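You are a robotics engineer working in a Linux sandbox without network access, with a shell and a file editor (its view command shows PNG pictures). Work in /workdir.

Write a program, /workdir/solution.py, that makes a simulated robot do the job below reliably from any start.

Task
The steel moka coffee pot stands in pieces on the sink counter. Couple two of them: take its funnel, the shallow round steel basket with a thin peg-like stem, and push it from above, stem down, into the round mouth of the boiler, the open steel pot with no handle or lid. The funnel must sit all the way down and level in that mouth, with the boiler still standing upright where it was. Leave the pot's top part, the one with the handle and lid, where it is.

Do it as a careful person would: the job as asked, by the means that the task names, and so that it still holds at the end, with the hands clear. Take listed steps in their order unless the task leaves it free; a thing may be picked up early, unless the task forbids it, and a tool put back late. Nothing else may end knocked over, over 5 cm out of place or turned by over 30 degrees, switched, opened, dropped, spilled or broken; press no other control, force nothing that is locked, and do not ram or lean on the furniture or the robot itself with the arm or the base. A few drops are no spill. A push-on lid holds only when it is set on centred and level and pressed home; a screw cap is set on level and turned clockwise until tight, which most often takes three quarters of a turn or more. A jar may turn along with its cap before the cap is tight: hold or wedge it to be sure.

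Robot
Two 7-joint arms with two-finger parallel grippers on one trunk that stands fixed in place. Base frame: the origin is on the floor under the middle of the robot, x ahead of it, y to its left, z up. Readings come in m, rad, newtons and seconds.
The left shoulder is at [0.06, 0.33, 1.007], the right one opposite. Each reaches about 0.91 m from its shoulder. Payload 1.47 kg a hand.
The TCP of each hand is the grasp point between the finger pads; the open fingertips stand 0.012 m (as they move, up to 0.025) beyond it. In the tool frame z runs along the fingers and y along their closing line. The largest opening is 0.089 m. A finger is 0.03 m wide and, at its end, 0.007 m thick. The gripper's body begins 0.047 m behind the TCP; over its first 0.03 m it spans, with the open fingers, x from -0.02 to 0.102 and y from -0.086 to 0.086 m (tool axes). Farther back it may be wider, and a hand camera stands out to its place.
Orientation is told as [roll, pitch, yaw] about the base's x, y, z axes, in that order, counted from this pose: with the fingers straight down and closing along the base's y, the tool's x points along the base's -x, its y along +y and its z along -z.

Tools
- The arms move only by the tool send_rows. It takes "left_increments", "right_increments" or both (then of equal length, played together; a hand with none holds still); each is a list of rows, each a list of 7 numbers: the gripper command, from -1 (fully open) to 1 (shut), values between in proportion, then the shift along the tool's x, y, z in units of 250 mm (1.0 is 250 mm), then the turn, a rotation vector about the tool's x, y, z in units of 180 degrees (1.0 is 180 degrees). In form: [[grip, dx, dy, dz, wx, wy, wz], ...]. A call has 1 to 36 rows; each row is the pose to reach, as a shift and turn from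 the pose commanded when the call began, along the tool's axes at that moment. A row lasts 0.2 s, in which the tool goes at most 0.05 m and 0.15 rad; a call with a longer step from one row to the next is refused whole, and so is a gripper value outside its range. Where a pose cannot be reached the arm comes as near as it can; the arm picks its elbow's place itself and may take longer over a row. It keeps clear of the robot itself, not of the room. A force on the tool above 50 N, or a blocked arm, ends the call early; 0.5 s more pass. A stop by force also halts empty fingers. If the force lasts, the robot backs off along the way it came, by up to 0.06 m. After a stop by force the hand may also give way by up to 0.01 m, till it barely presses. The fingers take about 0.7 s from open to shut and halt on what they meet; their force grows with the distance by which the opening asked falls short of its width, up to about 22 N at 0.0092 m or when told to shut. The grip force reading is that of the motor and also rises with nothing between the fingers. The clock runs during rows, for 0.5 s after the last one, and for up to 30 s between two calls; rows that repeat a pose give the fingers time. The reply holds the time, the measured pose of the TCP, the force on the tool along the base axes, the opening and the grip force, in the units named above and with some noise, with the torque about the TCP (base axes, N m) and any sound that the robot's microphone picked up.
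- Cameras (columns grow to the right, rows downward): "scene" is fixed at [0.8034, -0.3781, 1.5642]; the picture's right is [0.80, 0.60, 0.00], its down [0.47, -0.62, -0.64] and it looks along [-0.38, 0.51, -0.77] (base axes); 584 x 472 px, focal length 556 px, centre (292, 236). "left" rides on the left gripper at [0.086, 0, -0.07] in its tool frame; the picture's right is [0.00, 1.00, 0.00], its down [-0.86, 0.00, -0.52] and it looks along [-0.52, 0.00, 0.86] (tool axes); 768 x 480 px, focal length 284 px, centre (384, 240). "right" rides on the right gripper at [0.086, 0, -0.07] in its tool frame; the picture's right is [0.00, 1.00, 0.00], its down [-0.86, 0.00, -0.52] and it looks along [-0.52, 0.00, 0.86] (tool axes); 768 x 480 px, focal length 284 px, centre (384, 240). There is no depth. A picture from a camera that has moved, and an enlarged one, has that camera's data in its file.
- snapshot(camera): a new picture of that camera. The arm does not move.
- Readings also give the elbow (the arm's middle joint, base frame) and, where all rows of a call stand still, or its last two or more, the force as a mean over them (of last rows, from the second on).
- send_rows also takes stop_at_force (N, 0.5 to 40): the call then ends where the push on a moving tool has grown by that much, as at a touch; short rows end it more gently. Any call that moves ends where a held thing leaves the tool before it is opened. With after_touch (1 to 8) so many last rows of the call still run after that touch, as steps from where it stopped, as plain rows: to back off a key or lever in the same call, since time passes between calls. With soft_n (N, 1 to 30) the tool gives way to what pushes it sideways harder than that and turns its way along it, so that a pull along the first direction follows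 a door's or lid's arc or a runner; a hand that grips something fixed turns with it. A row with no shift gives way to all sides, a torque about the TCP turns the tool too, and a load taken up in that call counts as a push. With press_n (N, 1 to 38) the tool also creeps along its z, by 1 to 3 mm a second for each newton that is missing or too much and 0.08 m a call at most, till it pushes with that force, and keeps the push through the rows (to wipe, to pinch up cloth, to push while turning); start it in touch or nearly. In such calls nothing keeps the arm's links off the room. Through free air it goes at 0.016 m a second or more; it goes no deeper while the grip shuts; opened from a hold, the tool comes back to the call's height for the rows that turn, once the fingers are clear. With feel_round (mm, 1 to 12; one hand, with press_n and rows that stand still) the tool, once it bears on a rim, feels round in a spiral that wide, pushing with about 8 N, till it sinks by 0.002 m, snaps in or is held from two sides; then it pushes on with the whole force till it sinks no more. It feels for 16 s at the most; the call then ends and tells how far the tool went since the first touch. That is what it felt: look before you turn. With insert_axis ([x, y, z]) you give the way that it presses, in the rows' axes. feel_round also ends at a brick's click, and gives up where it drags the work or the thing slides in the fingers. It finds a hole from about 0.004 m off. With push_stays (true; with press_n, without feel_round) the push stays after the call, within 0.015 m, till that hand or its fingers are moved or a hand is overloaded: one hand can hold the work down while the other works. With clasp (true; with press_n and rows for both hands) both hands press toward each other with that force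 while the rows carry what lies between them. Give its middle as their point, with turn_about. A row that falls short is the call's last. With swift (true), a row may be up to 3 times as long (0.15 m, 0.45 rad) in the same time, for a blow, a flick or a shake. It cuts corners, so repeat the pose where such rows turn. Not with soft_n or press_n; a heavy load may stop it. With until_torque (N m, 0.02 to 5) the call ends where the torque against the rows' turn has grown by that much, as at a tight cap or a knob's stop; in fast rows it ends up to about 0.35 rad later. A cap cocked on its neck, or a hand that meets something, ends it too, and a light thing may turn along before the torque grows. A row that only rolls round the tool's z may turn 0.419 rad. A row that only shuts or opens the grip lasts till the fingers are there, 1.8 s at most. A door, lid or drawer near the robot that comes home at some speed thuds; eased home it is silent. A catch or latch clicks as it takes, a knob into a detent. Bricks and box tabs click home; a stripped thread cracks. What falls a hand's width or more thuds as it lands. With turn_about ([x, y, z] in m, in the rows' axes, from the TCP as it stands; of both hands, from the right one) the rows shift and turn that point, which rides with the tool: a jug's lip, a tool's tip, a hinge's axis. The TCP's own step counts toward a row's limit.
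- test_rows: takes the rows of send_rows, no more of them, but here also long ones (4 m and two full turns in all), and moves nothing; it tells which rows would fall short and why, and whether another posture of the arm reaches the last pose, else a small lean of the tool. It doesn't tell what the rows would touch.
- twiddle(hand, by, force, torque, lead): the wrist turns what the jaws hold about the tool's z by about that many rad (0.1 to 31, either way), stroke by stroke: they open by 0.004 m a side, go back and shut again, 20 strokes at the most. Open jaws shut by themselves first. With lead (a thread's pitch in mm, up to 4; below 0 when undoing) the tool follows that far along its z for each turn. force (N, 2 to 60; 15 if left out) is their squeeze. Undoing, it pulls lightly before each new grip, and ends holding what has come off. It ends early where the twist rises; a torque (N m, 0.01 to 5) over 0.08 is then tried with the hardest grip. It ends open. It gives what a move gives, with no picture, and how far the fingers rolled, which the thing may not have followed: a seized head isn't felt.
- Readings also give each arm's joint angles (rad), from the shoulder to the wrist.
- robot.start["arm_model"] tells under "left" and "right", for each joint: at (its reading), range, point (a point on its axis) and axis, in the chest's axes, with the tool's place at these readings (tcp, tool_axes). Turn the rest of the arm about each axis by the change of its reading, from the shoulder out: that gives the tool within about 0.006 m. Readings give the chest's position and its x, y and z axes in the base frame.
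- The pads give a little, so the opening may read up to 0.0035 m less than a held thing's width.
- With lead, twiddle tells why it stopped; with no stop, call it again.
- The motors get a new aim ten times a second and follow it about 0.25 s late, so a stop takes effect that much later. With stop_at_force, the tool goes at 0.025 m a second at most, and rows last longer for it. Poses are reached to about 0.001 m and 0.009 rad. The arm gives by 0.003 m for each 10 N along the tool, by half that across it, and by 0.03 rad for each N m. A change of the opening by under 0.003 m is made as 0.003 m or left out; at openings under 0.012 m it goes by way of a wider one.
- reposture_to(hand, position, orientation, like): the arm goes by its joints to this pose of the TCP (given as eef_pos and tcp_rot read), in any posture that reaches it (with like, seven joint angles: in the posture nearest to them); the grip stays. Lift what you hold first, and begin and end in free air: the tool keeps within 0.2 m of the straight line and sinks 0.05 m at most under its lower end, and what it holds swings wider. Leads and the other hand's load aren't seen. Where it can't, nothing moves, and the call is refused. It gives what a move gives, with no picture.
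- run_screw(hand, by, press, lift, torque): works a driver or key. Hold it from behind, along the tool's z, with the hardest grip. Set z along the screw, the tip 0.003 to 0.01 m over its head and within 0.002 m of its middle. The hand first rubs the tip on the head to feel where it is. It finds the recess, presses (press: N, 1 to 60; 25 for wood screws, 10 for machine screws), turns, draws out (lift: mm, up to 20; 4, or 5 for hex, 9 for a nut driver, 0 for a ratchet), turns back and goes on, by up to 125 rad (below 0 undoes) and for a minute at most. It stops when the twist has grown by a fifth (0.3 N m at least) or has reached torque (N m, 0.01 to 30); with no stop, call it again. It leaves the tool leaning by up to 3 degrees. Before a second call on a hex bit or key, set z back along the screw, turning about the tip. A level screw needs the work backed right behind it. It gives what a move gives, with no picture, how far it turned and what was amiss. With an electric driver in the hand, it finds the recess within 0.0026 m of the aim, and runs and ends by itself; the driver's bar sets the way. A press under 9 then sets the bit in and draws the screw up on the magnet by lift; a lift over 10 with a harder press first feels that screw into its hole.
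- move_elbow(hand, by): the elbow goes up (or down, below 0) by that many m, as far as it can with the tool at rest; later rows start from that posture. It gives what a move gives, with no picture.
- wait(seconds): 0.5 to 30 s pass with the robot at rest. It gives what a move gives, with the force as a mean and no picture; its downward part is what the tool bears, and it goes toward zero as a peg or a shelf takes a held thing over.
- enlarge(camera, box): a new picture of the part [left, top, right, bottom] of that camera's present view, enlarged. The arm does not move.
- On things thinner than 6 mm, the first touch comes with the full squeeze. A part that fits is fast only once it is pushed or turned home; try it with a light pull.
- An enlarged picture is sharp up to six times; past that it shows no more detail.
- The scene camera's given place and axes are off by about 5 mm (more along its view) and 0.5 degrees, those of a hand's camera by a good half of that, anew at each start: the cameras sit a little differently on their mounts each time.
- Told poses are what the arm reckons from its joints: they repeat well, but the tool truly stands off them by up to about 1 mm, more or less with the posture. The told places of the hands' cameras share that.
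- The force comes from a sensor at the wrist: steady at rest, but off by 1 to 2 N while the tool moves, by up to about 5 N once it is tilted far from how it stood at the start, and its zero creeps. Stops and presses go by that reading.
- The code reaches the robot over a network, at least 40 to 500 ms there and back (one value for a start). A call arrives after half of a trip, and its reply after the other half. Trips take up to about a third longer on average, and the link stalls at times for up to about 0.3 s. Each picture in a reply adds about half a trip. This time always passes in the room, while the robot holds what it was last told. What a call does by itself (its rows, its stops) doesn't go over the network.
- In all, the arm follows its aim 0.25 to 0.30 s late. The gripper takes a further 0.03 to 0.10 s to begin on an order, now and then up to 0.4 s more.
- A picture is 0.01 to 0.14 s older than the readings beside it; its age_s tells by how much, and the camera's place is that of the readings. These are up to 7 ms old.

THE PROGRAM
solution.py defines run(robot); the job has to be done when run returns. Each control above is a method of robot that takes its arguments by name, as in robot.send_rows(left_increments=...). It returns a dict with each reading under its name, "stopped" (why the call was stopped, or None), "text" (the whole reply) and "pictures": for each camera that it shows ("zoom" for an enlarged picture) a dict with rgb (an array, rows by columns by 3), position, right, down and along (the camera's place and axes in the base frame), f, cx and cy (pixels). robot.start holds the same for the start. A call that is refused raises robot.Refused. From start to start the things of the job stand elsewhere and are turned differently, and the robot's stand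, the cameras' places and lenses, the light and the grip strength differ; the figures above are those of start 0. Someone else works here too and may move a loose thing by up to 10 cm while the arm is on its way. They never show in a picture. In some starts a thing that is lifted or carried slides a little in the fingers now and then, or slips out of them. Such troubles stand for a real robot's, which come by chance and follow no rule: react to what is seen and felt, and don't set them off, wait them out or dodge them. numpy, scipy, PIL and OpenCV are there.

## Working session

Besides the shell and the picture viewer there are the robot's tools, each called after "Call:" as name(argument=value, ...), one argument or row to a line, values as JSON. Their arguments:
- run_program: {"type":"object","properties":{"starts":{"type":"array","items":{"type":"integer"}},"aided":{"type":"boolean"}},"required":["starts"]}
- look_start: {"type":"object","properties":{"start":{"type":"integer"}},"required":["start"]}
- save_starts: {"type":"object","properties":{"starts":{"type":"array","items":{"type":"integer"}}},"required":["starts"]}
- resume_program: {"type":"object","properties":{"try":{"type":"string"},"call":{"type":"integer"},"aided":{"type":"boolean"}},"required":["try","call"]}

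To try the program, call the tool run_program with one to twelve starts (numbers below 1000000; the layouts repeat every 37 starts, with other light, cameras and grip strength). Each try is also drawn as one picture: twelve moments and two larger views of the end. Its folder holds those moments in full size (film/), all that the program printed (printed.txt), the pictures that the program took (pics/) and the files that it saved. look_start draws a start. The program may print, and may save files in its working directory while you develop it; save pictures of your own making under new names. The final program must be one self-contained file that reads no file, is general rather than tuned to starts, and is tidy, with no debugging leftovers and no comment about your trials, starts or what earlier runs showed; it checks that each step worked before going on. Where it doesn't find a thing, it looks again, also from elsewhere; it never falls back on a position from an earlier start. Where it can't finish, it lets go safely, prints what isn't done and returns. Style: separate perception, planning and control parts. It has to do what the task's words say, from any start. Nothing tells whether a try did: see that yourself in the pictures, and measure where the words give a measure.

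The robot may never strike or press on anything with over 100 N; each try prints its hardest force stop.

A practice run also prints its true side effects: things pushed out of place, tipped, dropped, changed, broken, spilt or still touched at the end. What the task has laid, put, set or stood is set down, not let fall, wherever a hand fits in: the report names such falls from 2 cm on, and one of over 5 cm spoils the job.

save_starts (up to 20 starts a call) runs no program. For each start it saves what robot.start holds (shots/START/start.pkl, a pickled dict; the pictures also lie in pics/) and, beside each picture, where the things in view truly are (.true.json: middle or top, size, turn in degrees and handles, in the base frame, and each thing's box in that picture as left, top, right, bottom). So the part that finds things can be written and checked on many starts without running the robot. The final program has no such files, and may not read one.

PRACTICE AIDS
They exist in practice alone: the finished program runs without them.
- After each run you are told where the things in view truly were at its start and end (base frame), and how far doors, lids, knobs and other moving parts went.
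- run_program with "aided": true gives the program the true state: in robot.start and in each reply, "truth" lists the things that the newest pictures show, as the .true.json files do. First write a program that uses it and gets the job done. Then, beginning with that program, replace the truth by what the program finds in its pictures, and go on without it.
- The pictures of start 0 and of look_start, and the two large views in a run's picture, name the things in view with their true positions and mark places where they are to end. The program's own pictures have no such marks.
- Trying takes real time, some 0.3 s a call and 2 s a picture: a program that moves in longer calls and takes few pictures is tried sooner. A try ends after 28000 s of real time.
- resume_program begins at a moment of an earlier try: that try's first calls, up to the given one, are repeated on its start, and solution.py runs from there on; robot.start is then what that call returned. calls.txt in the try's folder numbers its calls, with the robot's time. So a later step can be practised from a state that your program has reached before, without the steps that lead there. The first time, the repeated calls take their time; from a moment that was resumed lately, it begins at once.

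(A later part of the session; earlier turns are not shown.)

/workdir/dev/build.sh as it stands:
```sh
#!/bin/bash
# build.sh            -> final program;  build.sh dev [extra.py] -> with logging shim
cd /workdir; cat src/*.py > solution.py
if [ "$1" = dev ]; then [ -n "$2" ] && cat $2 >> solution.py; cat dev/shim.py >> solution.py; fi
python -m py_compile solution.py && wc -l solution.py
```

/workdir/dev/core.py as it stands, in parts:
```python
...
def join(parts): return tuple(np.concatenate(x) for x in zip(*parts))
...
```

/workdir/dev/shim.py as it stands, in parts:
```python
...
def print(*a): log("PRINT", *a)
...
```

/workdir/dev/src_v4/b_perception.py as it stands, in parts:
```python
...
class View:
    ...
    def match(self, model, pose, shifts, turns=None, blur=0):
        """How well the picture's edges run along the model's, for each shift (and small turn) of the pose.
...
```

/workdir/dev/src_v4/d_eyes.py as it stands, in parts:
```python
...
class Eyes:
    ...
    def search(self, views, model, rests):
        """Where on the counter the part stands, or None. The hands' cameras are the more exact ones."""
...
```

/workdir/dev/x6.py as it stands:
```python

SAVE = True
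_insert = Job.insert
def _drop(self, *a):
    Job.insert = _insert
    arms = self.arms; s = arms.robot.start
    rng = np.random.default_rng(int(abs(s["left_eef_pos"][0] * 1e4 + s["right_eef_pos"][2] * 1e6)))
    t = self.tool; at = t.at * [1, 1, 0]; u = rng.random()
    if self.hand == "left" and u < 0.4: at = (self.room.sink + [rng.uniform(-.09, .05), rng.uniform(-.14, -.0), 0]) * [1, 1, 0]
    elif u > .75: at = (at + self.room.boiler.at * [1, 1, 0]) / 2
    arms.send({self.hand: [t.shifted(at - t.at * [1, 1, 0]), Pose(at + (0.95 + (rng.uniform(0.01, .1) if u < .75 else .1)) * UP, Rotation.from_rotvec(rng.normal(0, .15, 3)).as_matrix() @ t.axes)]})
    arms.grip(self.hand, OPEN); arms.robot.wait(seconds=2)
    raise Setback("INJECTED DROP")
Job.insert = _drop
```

View /workdir/runs/034_start180/film.png

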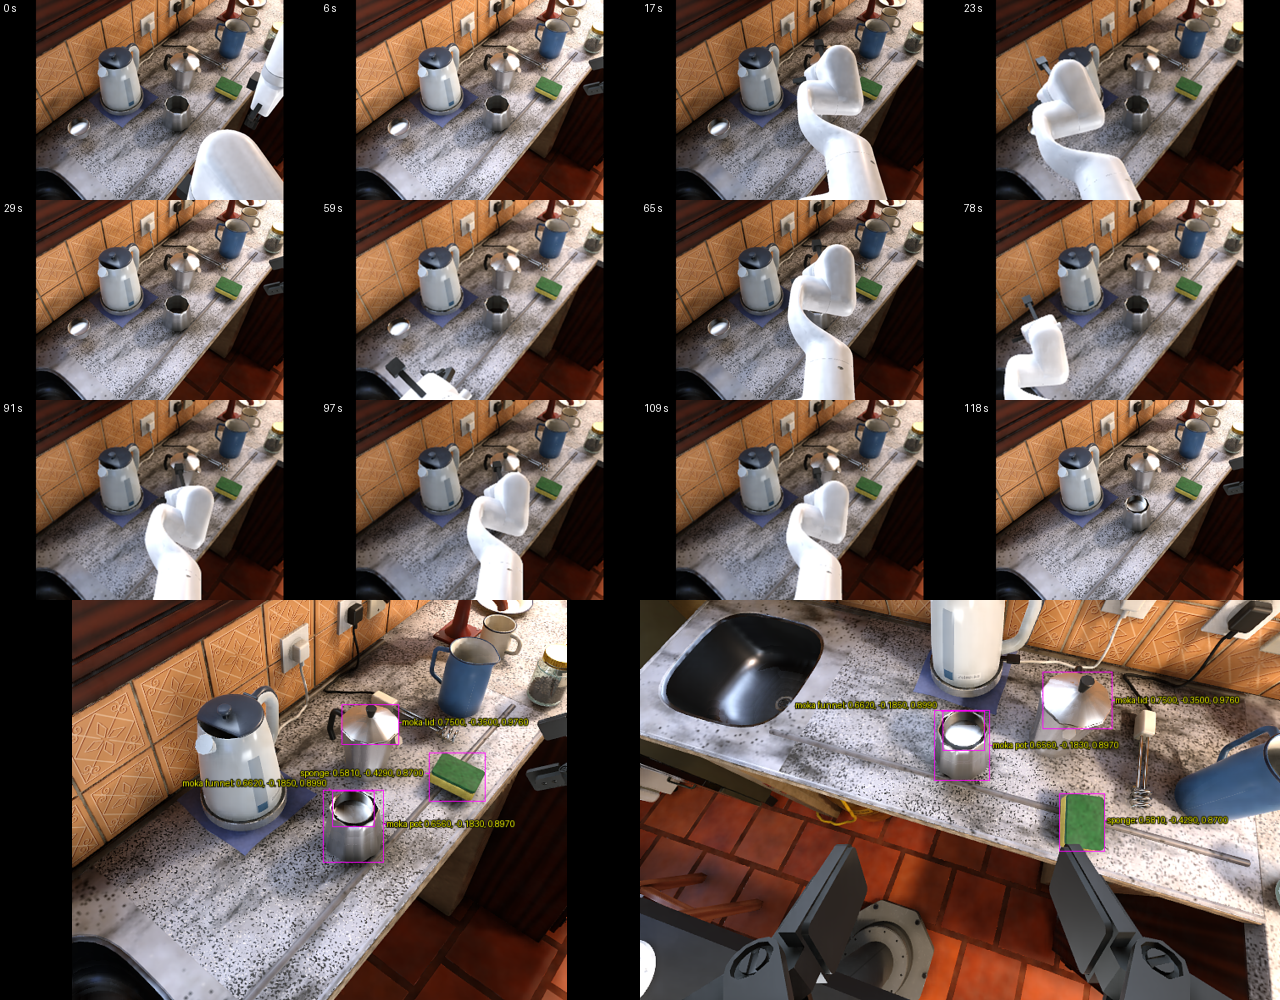

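```bash
cd /workdir && cat > dev/s6.py <<'E'
import glob,re,sys,numpy as np
pat=re.compile(r'(\d+) t=\S+ (.) (\d+) \[(.*?)\] F (\[.*?\]) w (\S+) (\S+) f(\[.*?\]) t(\d+) p(\[.*?\]) t(\d+)')
for run in sys.argv[1:]:
  for d in sorted(glob.glob(f'runs/{run}_start*')):
    try: L=open(d+'/trace.txt').read().split('\n')
    except: continue
    prev=None; plan=''; seen=''
    for l in L:
        if l.startswith('PLAN'): plan=' '.join(l.split()[5:11:1]).replace('alpha ','a').replace('head ','h').replace('lean ','l')
        if ' see ' in l and 'funnel' in l: seen=re.search(r'tilt ([\d.]+)',l)[1]
        m=pat.match(l)
        if not m: continue
        cur=dict(at=np.array(m[4].split(),float),w=float(m[6]),f=np.array(eval(m[8])),t=int(m[9]),p=np.array(eval(m[10])),pt=int(m[11]),hand=m[2])
        if prev and prev['hand']==cur['hand'] and .06<prev['w']<.075 and cur['w']>.085 and np.hypot(*(cur['f']-cur['p'])[:2])<.02 and cur['f'][2]<.91:
            e=re.match(r'END f(\[.*?\]) t(\d+) p(\[.*?\]) t(\d+)',[x for x in L if x.startswith('END')][0])
            mm=lambda v:(v*1e3).round().astype(int).tolist()
            print(d[5:],cur['hand'],plan,'w',prev['w'],'before',mm(prev['f']-prev['p']),f"t{prev['t']}",'kick',mm(cur['f']-prev['f'])[:2],f"t{cur['t']}",'end',mm(np.array(eval(e[1]))-eval(e[3]))[:2],f"t{e[2]} pt{e[4]}", 'tcp-f',mm(prev['at']-prev['f']))
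        prev=cur
E
python dev/s6.py 017 020 023 024 028 029 034
```

```text
Traceback (most recent call last):
  File "/workdir/dev/s6.py", line 15, in <module>
    e=re.match(r'END f(\[.*?\]) t(\d+) p(\[.*?\]) t(\d+)',[x for x in L if x.startswith('END')][0])
                                                          ~~~~~~~~~~~~~~~~~~~~~~~~~~~~~~~~~~~~~^^^
IndexError: list index out of range
```

```bash
cd /workdir && python - <<'E'
s=open('dev/s6.py').read()
s=s.replace("""            e=re.match(r'END f(\\[.*?\\]) t(\\d+) p(\\[.*?\\]) t(\\d+)',[x for x in L if x.startswith('END')][0])\n""","""            e=[None,*[pat.match(x) for x in L if pat.match(x)][-1].groups()[7:11]]\n""")
open('dev/s6.py','w').write(s)
E
python dev/s6.py 017 020 023 024 028 029 034; sed -n '/^5[0-9] t=/,$p' runs/029_start154/trace.txt | tail -22 | cut -c1-200
```

```text
017_start100 l  w 0.0717 before [0, -2, 25] t0 kick [1, 1] t0 end [1, -1] t0 pt0 tcp-f [-1, 0, 44]
017_start101 r  w 0.0673 before [1, -1, 26] t0 kick [2, 2] t0 end [3, 1] t0 pt0 tcp-f [-1, 0, 44]
017_start102 l  w 0.0673 before [0, 0, 25] t0 kick [1, -2] t0 end [1, -2] t0 pt0 tcp-f [-1, -1, 44]
017_start103 l  w 0.0712 before [0, 0, 26] t1 kick [0, -1] t1 end [0, 0] t0 pt0 tcp-f [-2, -1, 43]
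017_start104 l  w 0.0716 before [0, 1, 24] t1 kick [-1, -2] t0 end [-1, -1] t0 pt0 tcp-f [-2, 1, 45]
017_start105 l  w 0.072 before [0, 1, 26] t0 kick [0, 1] t0 end [0, 2] t0 pt0 tcp-f [0, 0, 43]
017_start106 l  w 0.0713 before [3, 0, 26] t1 kick [1, 0] t1 end [4, 0] t1 pt2 tcp-f [-2, 0, 44]
017_start107 r  w 0.0669 before [1, 1, 25] t1 kick [1, 1] t0 end [2, 2] t0 pt0 tcp-f [-2, 0, 45]
017_start108 r  w 0.0695 before [1, -1, 26] t1 kick [1, 0] t0 end [1, -1] t0 pt0 tcp-f [1, 1, 43]
017_start109 l  w 0.0667 before [-1, -2, 26] t0 kick [1, 1] t1 end [1, -1] t0 pt0 tcp-f [-1, 1, 43]
017_start110 r  w 0.0721 before [0, 0, 18] t1 kick [2, 1] t0 end [2, 1] t0 pt0 tcp-f [-1, 1, 51]
017_start111 l  w 0.0712 before [1, 0, 25] t0 kick [1, 1] t1 end [2, 1] t1 pt0 tcp-f [-2, 1, 44]
020_start127 l a45 h30 l-18 w 0.0672 before [1, 0, 24] t1 kick [-3, -2] t0 end [-2, -1] t0 pt0 tcp-f [-1, 2, 45]
023_start130 l a35 h164 l-31 w 0.0704 before [0, 0, 25] t1 kick [1, 0] t0 end [1, 0] t0 pt0 tcp-f [-1, 1, 44]
023_start132 r a35 h171 l-30 w 0.0704 before [0, -1, 25] t1 kick [0, 0] t0 end [0, -1] t0 pt0 tcp-f [1, 0, 44]
023_start138 l a35 h81 l-29 w 0.0703 before [0, 0, 25] t1 kick [0, 1] t1 end [1, 1] t0 pt0 tcp-f [-1, 0, 45]
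023_start141 r a55 h148 l-11 w 0.0699 before [0, 0, 25] t0 kick [0, 2] t0 end [-1, 2] t0 pt0 tcp-f [-1, 0, 44]
024_start131 r a50 h67 l-13 w 0.068 before [0, 0, 25] t1 kick [0, -1] t0 end [0, -1] t0 pt0 tcp-f [1, 1, 43]
024_start137 l a29 h108 l-34 w 0.0704 before [0, 0, 25] t1 kick [0, -2] t0 end [0, -1] t0 pt0 tcp-f [-1, 0, 44]
024_start142 l a35 h136 l-33 w 0.0675 before [0, 2, 24] t1 kick [3, -1] t1 end [3, 1] t1 pt0 tcp-f [-1, 0, 45]
024_start143 r a35 h122 l-29 w 0.0664 before [3, 0, 26] t0 kick [1, 1] t1 end [3, 1] t2 pt0 tcp-f [-1, 1, 42]
024_start144 r a35 h-119 l-30 w 0.0665 before [1, -1, 20] t1 kick [2, 1] t0 end [3, 0] t0 pt0 tcp-f [9, 1, 49]
024_start146 l a55 h56 l-5 w 0.0719 before [1, 0, 22] t0 kick [-1, -1] t1 end [0, -2] t0 pt0 tcp-f [4, -1, 47]
028_start147 r a35 h171 l-30 w 0.0703 before [0, -1, 24] t0 kick [0, 0] t0 end [0, -1] t0 pt0 tcp-f [-1, 0, 45]
028_start148 l a40 h111 l-25 w 0.0705 before [0, 0, 25] t0 kick [0, 0] t0 end [0, 0] t0 pt0 tcp-f [-2, 1, 44]
028_start149 r a35 h168 l-29 w 0.0696 before [1, 1, 25] t1 kick [1, 0] t0 end [2, 1] t0 pt0 tcp-f [-1, 0, 45]
028_start150 r a55 h99 l-4 w 0.0709 before [0, 0, 24] t1 kick [-1, 1] t1 end [0, 1] t0 pt0 tcp-f [0, -1, 49]
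029_start151 l a40 h-150 l-25 w 0.0668 before [0, 0, 23] t1 kick [1, -3] t0 end [1, -3] t0 pt0 tcp-f [0, 0, 47]
029_start152 l a35 h154 l-29 w 0.0705 before [0, -1, 24] t1 kick [0, 1] t0 end [0, -1] t0 pt0 tcp-f [0, 0, 46]
029_start153 l a35 h148 l-31 w 0.0667 before [1, 0, 23] t1 kick [0, -2] t0 end [1, -2] t0 pt0 tcp-f [-3, 2, 48]
029_start154 l a59 h43 l0 w 0.0664 before [2, 0, 22] t1 kick [2, 0] t6 end [6, -2] t2 pt2 tcp-f [2, -2, 48]
029_start155 l a65 h-55 l0 w 0.0703 before [-1, 0, 22] t1 kick [0, -1] t0 end [-2, -1] t0 pt0 tcp-f [1, 0, 44]
029_start156 l a35 h-151 l-31 w 0.0708 before [0, -1, 24] t0 kick [0, 0] t0 end [0, -1] t0 pt0 tcp-f [-1, 1, 46]
029_start157 l a59 h50 l-4 w 0.0664 before [0, 0, 23] t0 kick [3, -3] t3 end [3, -3] t3 pt0 tcp-f [-1, 1, 45]
029_start158 l a65 h-58 l0 w 0.0703 before [0, -1, 24] t0 kick [1, 2] t1 end [1, 1] t0 pt0 tcp-f [-1, -1, 44]
034_start159 l a35 h-24 l35 w 0.0713 before [0, -1, 23] t0 kick [-1, -1] t0 end [-1, -2] t0 pt0 tcp-f [1, 0, 46]
034_start162 l a35 h-27 l34 w 0.072 before [1, 0, 25] t1 kick [-1, 0] t0 end [0, 0] t0 pt0 tcp-f [-1, 0, 45]
034_start169 l a40 h-15 l40 w 0.0684 before [1, 0, 24] t1 kick [0, -1] t0 end [2, -1] t0 pt0 tcp-f [-1, -1, 44]
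034_start173 l a35 h-20 l34 w 0.0668 before [0, 1, 25] t0 kick [3, 1] t0 end [3, 2] t0 pt0 tcp-f [-1, 1, 44]
034_start180 l a45 h-19 l44 w 0.0663 before [2, 0, 24] t0 kick [4, -1] t2 end [6, -2] t3 pt2 tcp-f [6, -5, 45]
034_start183 l a35 h-5 l34 w 0.0669 before [-1, 0, 25] t1 kick [1, -1] t1 end [-1, -1] t0 pt0 tcp-f [0, -1, 44]
    89 see left boiler 0.97 [ 0.6563 -0.1703  0.9411] tilt 0.0 err [ 1.3 -0.3 -0.9]
    89 see left funnel 0.89 [ 0.6555 -0.168   0.9411] tilt 5.0 err [-0.2  0.  -0.7]
90 t=168.9 l 1 [ 0.6565 -0.1705  1.0176] F [-0.2, -0.3, -0.4] w 0.0 20.6 f[0.659, -0.17, 0.899] t6 p[0.655, -0.17, 0.897] t2  
91 t=170.2 l 3 [ 0.6538 -0.1676  0.9898] F [-0.2, -0.5, -0.2] w 0.0 20.6 f[0.659, -0.17, 0.899] t6 p[0.655, -0.17, 0.897] t2  
92 t=176.3 l 28 [ 0.6541 -0.1666  0.9463] F [-0.1, -0.3, 0.5] w 0.0 21.0 f[0.659, -0.17, 0.899] t6 p[0.655, -0.17, 0.897] t2 stopped in row 27 (left hand): the force on the tool changed by as much as 
93 t=178.0 l 4 [ 0.6544 -0.1666  1.0096] F [0.0, 0.0, -0.1] w 0.0 20.9 f[0.659, -0.17, 0.899] t6 p[0.655, -0.17, 0.897] t2  
94 t=179.5 l 1 [ 0.6539 -0.1674  1.0095] F [0.3, -0.2, -0.5] w 0.0888 0.0 f[0.659, -0.17, 0.899] t6 p[0.655, -0.17, 0.897] t2  
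95 t=180.6 l 2 [ 0.6563 -0.1701  1.016 ] F [-0.2, -0.5, -0.2] w 0.0888 0.0 f[0.659, -0.17, 0.899] t6 p[0.655, -0.17, 0.897] t2  
    96 see left boiler 0.95 [ 0.656  -0.1704  0.9412] tilt 0.0 err [ 1.  -0.4 -0.8]
    96 see left funnel 0.85 [ 0.6543 -0.1685  0.9412] tilt 5.4 err [-1.1 -0.3 -0.6]
97 t=182.6 l 1 [ 0.6565 -0.1698  1.0162] F [-0.1, -0.6, -0.3] w 0.0 22.9 f[0.659, -0.17, 0.899] t6 p[0.655, -0.17, 0.897] t2  
98 t=183.9 l 3 [ 0.6532 -0.1674  0.99  ] F [-0.1, 0.3, -0.3] w 0.0 22.7 f[0.659, -0.17, 0.899] t6 p[0.655, -0.17, 0.897] t2  
99 t=189.9 l 28 [ 0.6538 -0.1678  0.9464] F [0.1, -0.1, 0.8] w 0.0 22.8 f[0.659, -0.17, 0.899] t6 p[0.655, -0.17, 0.897] t2 stopped in row 27 (left hand): the force on the tool changed by as much as w
100 t=191.5 l 4 [ 0.6528 -0.1672  1.0092] F [-0.1, -0.3, -1.0] w 0.0 22.8 f[0.661, -0.172, 0.899] t2 p[0.655, -0.17, 0.897] t2  
101 t=193.0 l 1 [ 0.6526 -0.1674  1.0101] F [-0.1, -0.1, -0.4] w 0.0888 0.1 f[0.661, -0.172, 0.899] t2 p[0.655, -0.17, 0.897] t2  
102 t=194.1 l 2 [ 0.6567 -0.1705  1.0157] F [0.1, -0.4, -0.3] w 0.0888 0.0 f[0.661, -0.172, 0.899] t2 p[0.655, -0.17, 0.897] t2  
    103 see left boiler 0.9 [ 0.6562 -0.1708  0.9416] tilt 0.0 err [ 1.2 -0.8 -0.4]
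    103 see left funnel 0.8 [ 0.6593 -0.172   0.9416] tilt 2.7 err [-0.1 -1.2 -0.4]
PRINT The funnel sits all the way down and level in the boiler.
104 t=198.2 l 14 [0.42   0.2502 1.1806] F [0.0, -0.6, -0.5] w 0.0888 0.0 f[0.661, -0.172, 0.899] t2 p[0.655, -0.17, 0.897] t2  
104 t=198.2 r 14 [ 0.42   -0.2502  1.1799] F [0.4, -0.1, 0.3] w 0.0888 0.1 f[0.661, -0.172, 0.899] t2 p[0.655, -0.17, 0.897] t2  
END f[0.661, -0.172, 0.899] t2 p[0.655, -0.17, 0.897] t2
```

```bash
cd /workdir; dev/build.sh dev dev/x6.py
```

```text
1150 solution.py
```

Call:
run_program(
  starts=[184,185,187,188,196,199,206,217],
  aided=true,
)

```text
start 184: the program ran to its end; ended at 144 s after 82 calls; force stops 0; side effects: none; picture: runs/035_start184/film.png
truly, at the start (base frame, m): moka funnel middle [0.652, -0.032, 0.893], turned -107.0 degrees; moka pot middle [0.659, -0.166, 0.895], turned 81.0 degrees; sponge middle [0.531, -0.479, 0.87]; moka lid middle [0.7, -0.4, 0.976], turned to -0.0 degrees (shut 0.0, open 100.0)
truly, at the end (base frame, m): moka funnel middle [0.659, -0.168, 0.897], turned 110.0 degrees; moka lid middle [0.7, -0.4, 0.976], turned to -0.0 degrees (shut 0.0, open 100.0); moka pot middle [0.659, -0.167, 0.895], turned 82.0 degrees; sponge middle [0.531, -0.479, 0.87]; kettle lid middle [0.834, -0.178, 1.065], turned to -0.0 degrees (shut 0.0, open 82.0); moka top middle [0.725, -0.4, 0.909], turned 0.0 degrees
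truly, parts that move: moka lid turns from 0 (shut) to 100 (open) degrees: -0 at the start, -0 to -0 on the way, -0 at the end; kettle lid turns from 0 (shut) to 82 (open) degrees: -0 at the start, -0 to -0 on the way, -0 at the end; kettle switch turns from 0 (shut) to 14 (open) degrees: 0 at the start, 0 to 0 on the way, 0 at the end; sink tap turns from 0 (shut) to 120 (open) degrees: 0 at the start, 0 to 0 on the way, 0 at the end

start 185: the program ran to its end; ended at 224 s after 120 calls; force stops 0; side effects: none; picture: runs/035_start185/film.png
truly, at the start (base frame, m): moka funnel middle [0.673, 0.134, 0.893], turned -71.0 degrees; moka pot middle [0.673, -0.131, 0.895], turned -10.0 degrees
truly, at the end (base frame, m): moka funnel middle [0.672, -0.131, 0.897], turned 33.0 degrees; sponge middle [0.581, -0.429, 0.87]; moka lid middle [0.75, -0.35, 0.976], turned to -0.0 degrees (shut 0.0, open 100.0); moka pot middle [0.673, -0.131, 0.895], turned -10.0 degrees
truly, parts that move: moka lid turns from 0 (shut) to 100 (open) degrees: -0 at the start, -0 to -0 on the way, -0 at the end; kettle lid turns from 0 (shut) to 82 (open) degrees: -0 at the start, -0 to -0 on the way, -0 at the end; kettle switch turns from 0 (shut) to 14 (open) degrees: 0 at the start, 0 to 0 on the way, 0 at the end; sink tap turns from 0 (shut) to 120 (open) degrees: 0 at the start, 0 to 0 on the way, 0 at the end

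start 187: the program ran to its end; ended at 168 s after 103 calls; force stops 0; side effects: none; picture: runs/035_start187/film.png
truly, at the start (base frame, m): moka funnel middle [0.727, 0.081, 0.893], turned -41.0 degrees
truly, at the end (base frame, m): moka funnel middle [0.768, -0.009, 0.874], turned -64.0 degrees; moka pot top [0.764, -0.222, 0.854], turned 1.0 degrees; sponge middle [0.631, -0.479, 0.87]
truly, parts that move: kettle lid turns from 0 (shut) to 82 (open) degrees: -0 at the start, -0 to -0 on the way, -0 at the end; moka lid turns from 0 (shut) to 100 (open) degrees: -0 at the start, -0 to -0 on the way, -0 at the end; kettle switch turns from 0 (shut) to 14 (open) degrees: 0 at the start, 0 to 0 on the way, 0 at the end; sink tap turns from 0 (shut) to 120 (open) degrees: 0 at the start, 0 to 0 on the way, 0 at the end

start 188: the program ran to its end; ended at 205 s after 107 calls; force stops 0; side effects: none; picture: runs/035_start188/film.png
truly, at the start (base frame, m): moka funnel middle [0.677, -0.013, 0.893], turned -144.0 degrees; moka pot middle [0.614, -0.172, 0.895], turned 13.0 degrees; moka lid middle [0.7, -0.45, 0.976], turned to -0.0 degrees (shut 0.0, open 100.0); sponge middle [0.531, -0.529, 0.87]; kettle lid middle [0.834, -0.228, 1.065], turned to -0.0 degrees (shut 0.0, open 82.0); moka top middle [0.725, -0.45, 0.909], turned 0.0 degrees; electric kettle middle [0.839, -0.255, 0.966], turned -80.0 degrees
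truly, at the end (base frame, m): moka funnel middle [0.73, -0.161, 0.894], turned 111.0 degrees; moka pot middle [0.614, -0.172, 0.895], turned 13.0 degrees; moka lid middle [0.7, -0.45, 0.976], turned to -0.0 degrees (shut 0.0, open 100.0); kettle lid middle [0.834, -0.229, 1.065], turned to -0.0 degrees (shut 0.0, open 82.0); sponge middle [0.531, -0.529, 0.87]
truly, parts that move: moka lid turns from 0 (shut) to 100 (open) degrees: -0 at the start, -0 to -0 on the way, -0 at the end; kettle lid turns from 0 (shut) to 82 (open) degrees: -0 at the start, -0 to -0 on the way, -0 at the end; kettle switch turns from 0 (shut) to 14 (open) degrees: 0 at the start, 0 to 0 on the way, 0 at the end; sink tap turns from 0 (shut) to 120 (open) degrees: 0 at the start, 0 to 0 on the way, 0 at the end

start 196: the program ran to its end; ended at 230 s after 122 calls; force stops 0; side effects: none; picture: runs/035_start196/film.png
truly, at the start (base frame, m): moka funnel middle [0.692, 0.075, 0.893], turned 57.0 degrees; moka pot middle [0.482, -0.035, 0.895], turned 11.0 degrees; kettle lid middle [0.684, -0.178, 1.065], turned to -0.0 degrees (shut 0.0, open 82.0); sink tap middle [0.703, 0.36, 1.053], turned to 0.0 degrees (shut 0.0, open 120.0); moka lid middle [0.55, -0.4, 0.976], turned to -0.0 degrees (shut 0.0, open 100.0); electric kettle middle [0.689, -0.205, 0.966], turned -80.0 degrees; kettle base middle [0.682, -0.174, 0.862], turned -80.0 degrees; blue cloth middle [0.68, -0.175, 0.851], its own corners [[0.577, -0.275, 0.851], [0.774, -0.28, 0.851], [0.78, -0.082, 0.853], [0.583, -0.076, 0.851]], 100% lying open; moka top middle [0.575, -0.4, 0.909], turned 0.0 degrees; kettle switch middle [0.702, -0.277, 0.889], turned to 0.0 degrees (shut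 0.0, open 14.0); sponge middle [0.381, -0.479, 0.87]
truly, at the end (base frame, m): moka funnel middle [0.483, -0.036, 0.897], turned -130.0 degrees; moka lid middle [0.55, -0.4, 0.976], turned to -0.0 degrees (shut 0.0, open 100.0); kettle lid middle [0.684, -0.178, 1.065], turned to -0.0 degrees (shut 0.0, open 82.0); sink tap middle [0.703, 0.36, 1.053], turned to 0.0 degrees (shut 0.0, open 120.0); moka top middle [0.575, -0.4, 0.909], turned 0.0 degrees; electric kettle middle [0.689, -0.205, 0.966], turned -80.0 degrees; moka pot middle [0.482, -0.035, 0.895], turned 11.0 degrees; sponge middle [0.381, -0.479, 0.87]; kettle switch middle [0.702, -0.277, 0.889], turned to 0.0 degrees (shut 0.0, open 14.0); kettle base middle [0.682, -0.174, 0.862], turned -80.0 degrees; blue cloth middle [0.68, -0.175, 0.851], its own corners [[0.577, -0.275, 0.851], [0.774, -0.28, 0.851], [0.78, -0.082, 0.853], [0.583, -0.076, 0.851]], 100% lying open
truly, parts that move: kettle lid turns from 0 (shut) to 82 (open) degrees: -0 at the start, -0 to -0 on the way, -0 at the end; sink tap turns from 0 (shut) to 120 (open) degrees: 0 at the start, 0 to 0 on the way, 0 at the end; moka lid turns from 0 (shut) to 100 (open) degrees: -0 at the start, -0 to -0 on the way, -0 at the end; kettle switch turns from 0 (shut) to 14 (open) degrees: 0 at the start, 0 to 0 on the way, 0 at the end

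start 199: the program ran to its end; ended at 138 s after 82 calls; force stops 0; side effects: none; picture: runs/035_start199/film.png
truly, at the start (base frame, m): moka funnel middle [0.637, 0.124, 0.893], turned 153.0 degrees; moka pot middle [0.451, -0.138, 0.895], turned -82.0 degrees; moka lid middle [0.5, -0.35, 0.976], turned to -0.0 degrees (shut 0.0, open 100.0); kettle lid middle [0.634, -0.128, 1.065], turned to -0.0 degrees (shut 0.0, open 82.0); moka top middle [0.525, -0.35, 0.909], turned 0.0 degrees; electric kettle middle [0.639, -0.155, 0.966], turned -80.0 degrees; sponge middle [0.331, -0.429, 0.87]; kettle switch middle [0.652, -0.227, 0.889], turned to 0.0 degrees (shut 0.0, open 14.0); kettle base middle [0.632, -0.124, 0.862], turned -80.0 degrees; blue cloth middle [0.63, -0.125, 0.851], its own corners [[0.527, -0.225, 0.851], [0.724, -0.23, 0.851], [0.73, -0.032, 0.853], [0.533, -0.026, 0.851]], 100% lying open; sink tap middle [0.653, 0.41, 1.053], turned to 0.0 degrees (shut 0.0, open 120.0)
truly, at the end (base frame, m): moka funnel middle [0.452, -0.137, 0.897], turned -81.0 degrees; moka lid middle [0.5, -0.35, 0.976], turned to -0.0 degrees (shut 0.0, open 100.0); kettle lid middle [0.634, -0.128, 1.065], turned to -0.0 degrees (shut 0.0, open 82.0); sink tap middle [0.653, 0.41, 1.053], turned to 0.0 degrees (shut 0.0, open 120.0); moka top middle [0.525, -0.35, 0.909], turned 0.0 degrees; moka pot middle [0.451, -0.138, 0.895], turned -82.0 degrees; electric kettle middle [0.639, -0.155, 0.966], turned -80.0 degrees; sponge middle [0.331, -0.429, 0.87]; kettle switch middle [0.652, -0.227, 0.889], turned to 0.0 degrees (shut 0.0, open 14.0); kettle base plug middle [0.738, -0.41, 1.0], turned -90.0 degrees; sink blind winder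 middle [0.702, -0.476, 1.344], turned to 0.0 degrees (shut 0.0, open 1440.0); kettle base middle [0.632, -0.124, 0.862], turned -80.0 degrees; blue cloth middle [0.63, -0.125, 0.851], its own corners [[0.527, -0.225, 0.851], [0.724, -0.23, 0.851], [0.73, -0.032, 0.853], [0.533, -0.026, 0.851]], 100% lying open; immersion heater middle [0.498, -0.53, 0.867], turned 180.0 degrees; kettle base cord middle [0.709, -0.338, 0.876]
truly, parts that move: moka lid turns from 0 (shut) to 100 (open) degrees: -0 at the start, -0 to -0 on the way, -0 at the end; kettle lid turns from 0 (shut) to 82 (open) degrees: -0 at the start, -0 to -0 on the way, -0 at the end; kettle switch turns from 0 (shut) to 14 (open) degrees: 0 at the start, 0 to 0 on the way, 0 at the end; sink tap turns from 0 (shut) to 120 (open) degrees: 0 at the start, 0 to 0 on the way, 0 at the end; sink blind winder turns from 0 (shut) to 1440 (open) degrees: 0 at the start, 0 to 0 on the way, 0 at the end

start 206: the program ran to its end; ended at 137 s after 82 calls; force stops 0; side effects: none; picture: runs/035_start206/film.png
truly, at the start (base frame, m): moka funnel middle [0.85, 0.102, 0.893], turned -89.0 degrees; moka pot top [0.617, -0.216, 0.854], turned 22.0 degrees; moka pot middle [0.617, -0.216, 0.895], turned 22.0 degrees; burner cap middle [0.535, 0.95, 0.877], turned -90.0 degrees; front right burner knob middle [0.396, 0.885, 0.785], turned to 0.0 degrees (shut 0.0, open 160.0); copper kettle lid middle [0.75, 0.945, 1.027], turned 30.0 degrees; sponge middle [0.531, -0.479, 0.87]; right pan support middle [0.647, 0.953, 0.877], turned -90.0 degrees; copper kettle middle [0.737, 0.937, 1.001], turned 30.0 degrees; moka lid middle [0.7, -0.4, 0.976], turned to -0.0 degrees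 (shut 0.0, open 100.0)
truly, at the end (base frame, m): moka funnel middle [0.617, -0.217, 0.897], turned 113.0 degrees; moka pot middle [0.617, -0.216, 0.895], turned 22.0 degrees; moka lid middle [0.7, -0.4, 0.976], turned to -0.0 degrees (shut 0.0, open 100.0); sponge middle [0.531, -0.479, 0.87]; moka top middle [0.725, -0.4, 0.909], turned 0.0 degrees; kettle lid middle [0.834, -0.178, 1.065], turned to -0.0 degrees (shut 0.0, open 82.0)
truly, parts that move: front right burner knob turns from 0 (shut) to 160 (open) degrees: 0 at the start, 0 to 0 on the way, 0 at the end; moka lid turns from 0 (shut) to 100 (open) degrees: -0 at the start, -0 to -0 on the way, -0 at the end; kettle lid turns from 0 (shut) to 82 (open) degrees: -0 at the start, -0 to -0 on the way, -0 at the end; kettle switch turns from 0 (shut) to 14 (open) degrees: 0 at the start, 0 to 0 on the way, 0 at the end; sink tap turns from 0 (shut) to 120 (open) degrees: 0 at the start, 0 to 0 on the way, 0 at the end

start 217: the program ran to its end; ended at 188 s after 90 calls; force stops 0; side effects: none; picture: runs/035_start217/film.png
truly, at the start (base frame, m): moka funnel middle [0.851, 0.096, 0.893], turned -114.0 degrees; moka pot middle [0.655, -0.182, 0.897], turned 91.0 degrees; sponge middle [0.581, -0.429, 0.87]
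truly, at the end (base frame, m): moka funnel middle [0.662, -0.181, 0.899], turned -20.0 degrees; moka pot middle [0.656, -0.183, 0.897], turned 90.0 degrees; sponge middle [0.581, -0.429, 0.87]; moka lid middle [0.75, -0.35, 0.976], turned to -0.0 degrees (shut 0.0, open 100.0)
truly, parts that move: moka lid turns from 0 (shut) to 100 (open) degrees: -0 at the start, -0 to -0 on the way, -0 at the end; kettle lid turns from 0 (shut) to 82 (open) degrees: -0 at the start, -0 to -0 on the way, -0 at the end; kettle switch turns from 0 (shut) to 14 (open) degrees: 0 at the start, 0 to 0 on the way, 0 at the end; sink tap turns from 0 (shut) to 120 (open) degrees: 0 at the start, 0 to 0 on the way, 0 at the end
```

```bash
cd /workdir; python dev/s2.py 035; for s in 187 188; do echo == $s; sed -n '/INJECTED/,$p' runs/035_start$s/trace.txt | grep -v ' t=.* r 1[0-9] ' | grep -E 'PRINT|FALLEN|PLAN|END|funnel' | cut -c1-220; done
```

```text
start184 t=143.8 r-direct a35 h29 l35 s0 @0.6,-0.03,0.94 t0 | INJ |0.75* l-direct a35 h-122 l-29 s0 @0.52,-0.04,0.89 t65 |OK t0 dz2 dx1
start185 t=224.2 l-direct a35 h-15 l35 s0 @0.57,0.08,0.93 t0 | INJ |0.47/0.73* l-basket a100 h65 l35 s0 @0.67,0.37,0.76 t65 |0.69* l-direct a35 h145 l-30 s0 @0.62,0.03,0.89 t65 |OK t0 dz2 dx1
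start187 t=167.4 r-direct a35 h29 l35 s0 @0.58,0.08,0.94 t0 | INJ |0.63* r-direct a25 h-96 l-39 s0 @0.56,0.05,0.89 t65 | !the right hand fell short of its aim. | !Not done: the funnel is not seated in the boiler, as row 1 steps farther than a row can; nothing moved. |FAIL 0.768, -0.009, 0.874 t65 dz-21 dx213
start188 t=204.9 r-direct a35 h29 l35 s0 @0.62,0.03,0.93 t0 | INJ |0.64* r-direct a50 h120 l-14 s0 @0.5,0.13,0.89 t64 | SLIP |0.63* l-basket a100 h-74 l34 s0 @0.61,-0.01,0.89 t65 | SLIP |0.75* !Not done: the funnel is not seated in the boiler, as no hand can take it where it is. |FAIL 0.73, -0.161, 0.894 t178 dz-1 dx117
start196 t=229.8 l-direct a35 h-15 l35 s0 @0.79,0.07,0.94 t0 | INJ |0.39/0.61* l-basket a100 h29 l36 s0 n2 @0.71,0.33,0.76 t64 |0.66* r-direct a55 h46 l-10 s0 @0.59,-0.19,0.89 t65 |OK t0 dz2 dx1
start199 t=138.3 l-direct a35 h-15 l35 s0 @0.78,0.07,0.93 t0 | INJ |0.84* l-direct a35 h-165 l-30 s0 @0.75,0.07,0.89 t65 |OK t0 dz2 dx1
start206 t=136.7 l-direct a40 h-15 l40 s0 @0.8,0.1,0.93 t0 | INJ |0.71* l-direct a35 h65 l-31 s0 @0.55,0.2,0.89 t67 |OK t0 dz2 dx1
start217 t=188.2 l-direct a45 h-15 l45 s0 @0.76,0.05,0.94 t0 | INJ |0.36/0.82* l-direct a55 h-65 l-5 s-26 @0.73,0.36,0.76 t65 |FAIL 0.662, -0.181, 0.899 t3 dz2 dx6
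== 187
PRINT Looking again, as INJECTED DROP.
FALLEN 0.63 [0.7157 0.0545 0.8929] tilt 65 err 1
PLAN right direct w 0.069 alpha 25 head -96 lean -39 slant 0 tests 1 at [0.56 0.05 0.89] f[0.72, 0.094, 0.874] t65
    54 see right funnel 0.98 [0.7152 0.0563 0.8936] tilt 63.8 err [0.2 0.6 0.6]
    56 see right funnel 0.94 [0.7155 0.0557 0.8935] tilt 64.3 err [0.1 0.2 0.9]
    60 see right funnel 0.86 [0.7154 0.0561 1.0128] tilt 64.7 err [0.2 0.7 1.4]
PRINT Looking again, as the right hand fell short of its aim.
PRINT Not done: the funnel is not seated in the boiler, as row 1 steps farther than a row can; nothing moved.
END f[0.768, -0.009, 0.874] t65 p[0.764, -0.222, 0.895] t0
== 188
PRINT Looking again, as INJECTED DROP.
FALLEN 0.64 [0.5582 0.0805 0.8935] tilt 65 err 1
PLAN right direct w 0.069 alpha 50 head 120 lean -14 slant 0 tests 1 at [0.5  0.13 0.89] f[0.579, 0.047, 0.874] t64
    56 see right funnel 0.89 [0.559  0.0798 0.893 ] tilt 64.4 err [0.9 0.2 0.4]
    58 see right funnel 0.76 [0.5592 0.0791 0.8926] tilt 63.9 err [ 0.9 -0.5 -0.3]
PRINT Looking again, as a move was stopped: stopped in row 5 (right hand): the held thing left the tool; the commanded pose is now the measured one.
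FALLEN 0.63 [ 0.6609 -0.0605  0.8916] tilt 65 err 1
PLAN left regrasp w 0.069 alpha 100 head -74 lean 34 slant 0 tests 1 at [ 0.61 -0.01  0.89] f[0.651, -0.024, 0.874] t65
    83 see left funnel 0.85 [ 0.6608 -0.0608  0.8915] tilt 64.8 err [-0.7  0.7 -0.8]
    85 see left funnel 0.78 [ 0.6606 -0.0607  0.8911] tilt 64.6 err [-0.8  0.8 -1.3]
PRINT Looking again, as a move was stopped: stopped in row 6 (left hand): the held thing left the tool; the commanded pose is now the measured one.
FALLEN 0.75 [ 0.7305 -0.1614  0.8495] tilt 178 err 2
PRINT Not done: the funnel is not seated in the boiler, as no hand can take it where it is.
END f[0.73, -0.161, 0.894] t178 p[0.614, -0.172, 0.895] t0
```

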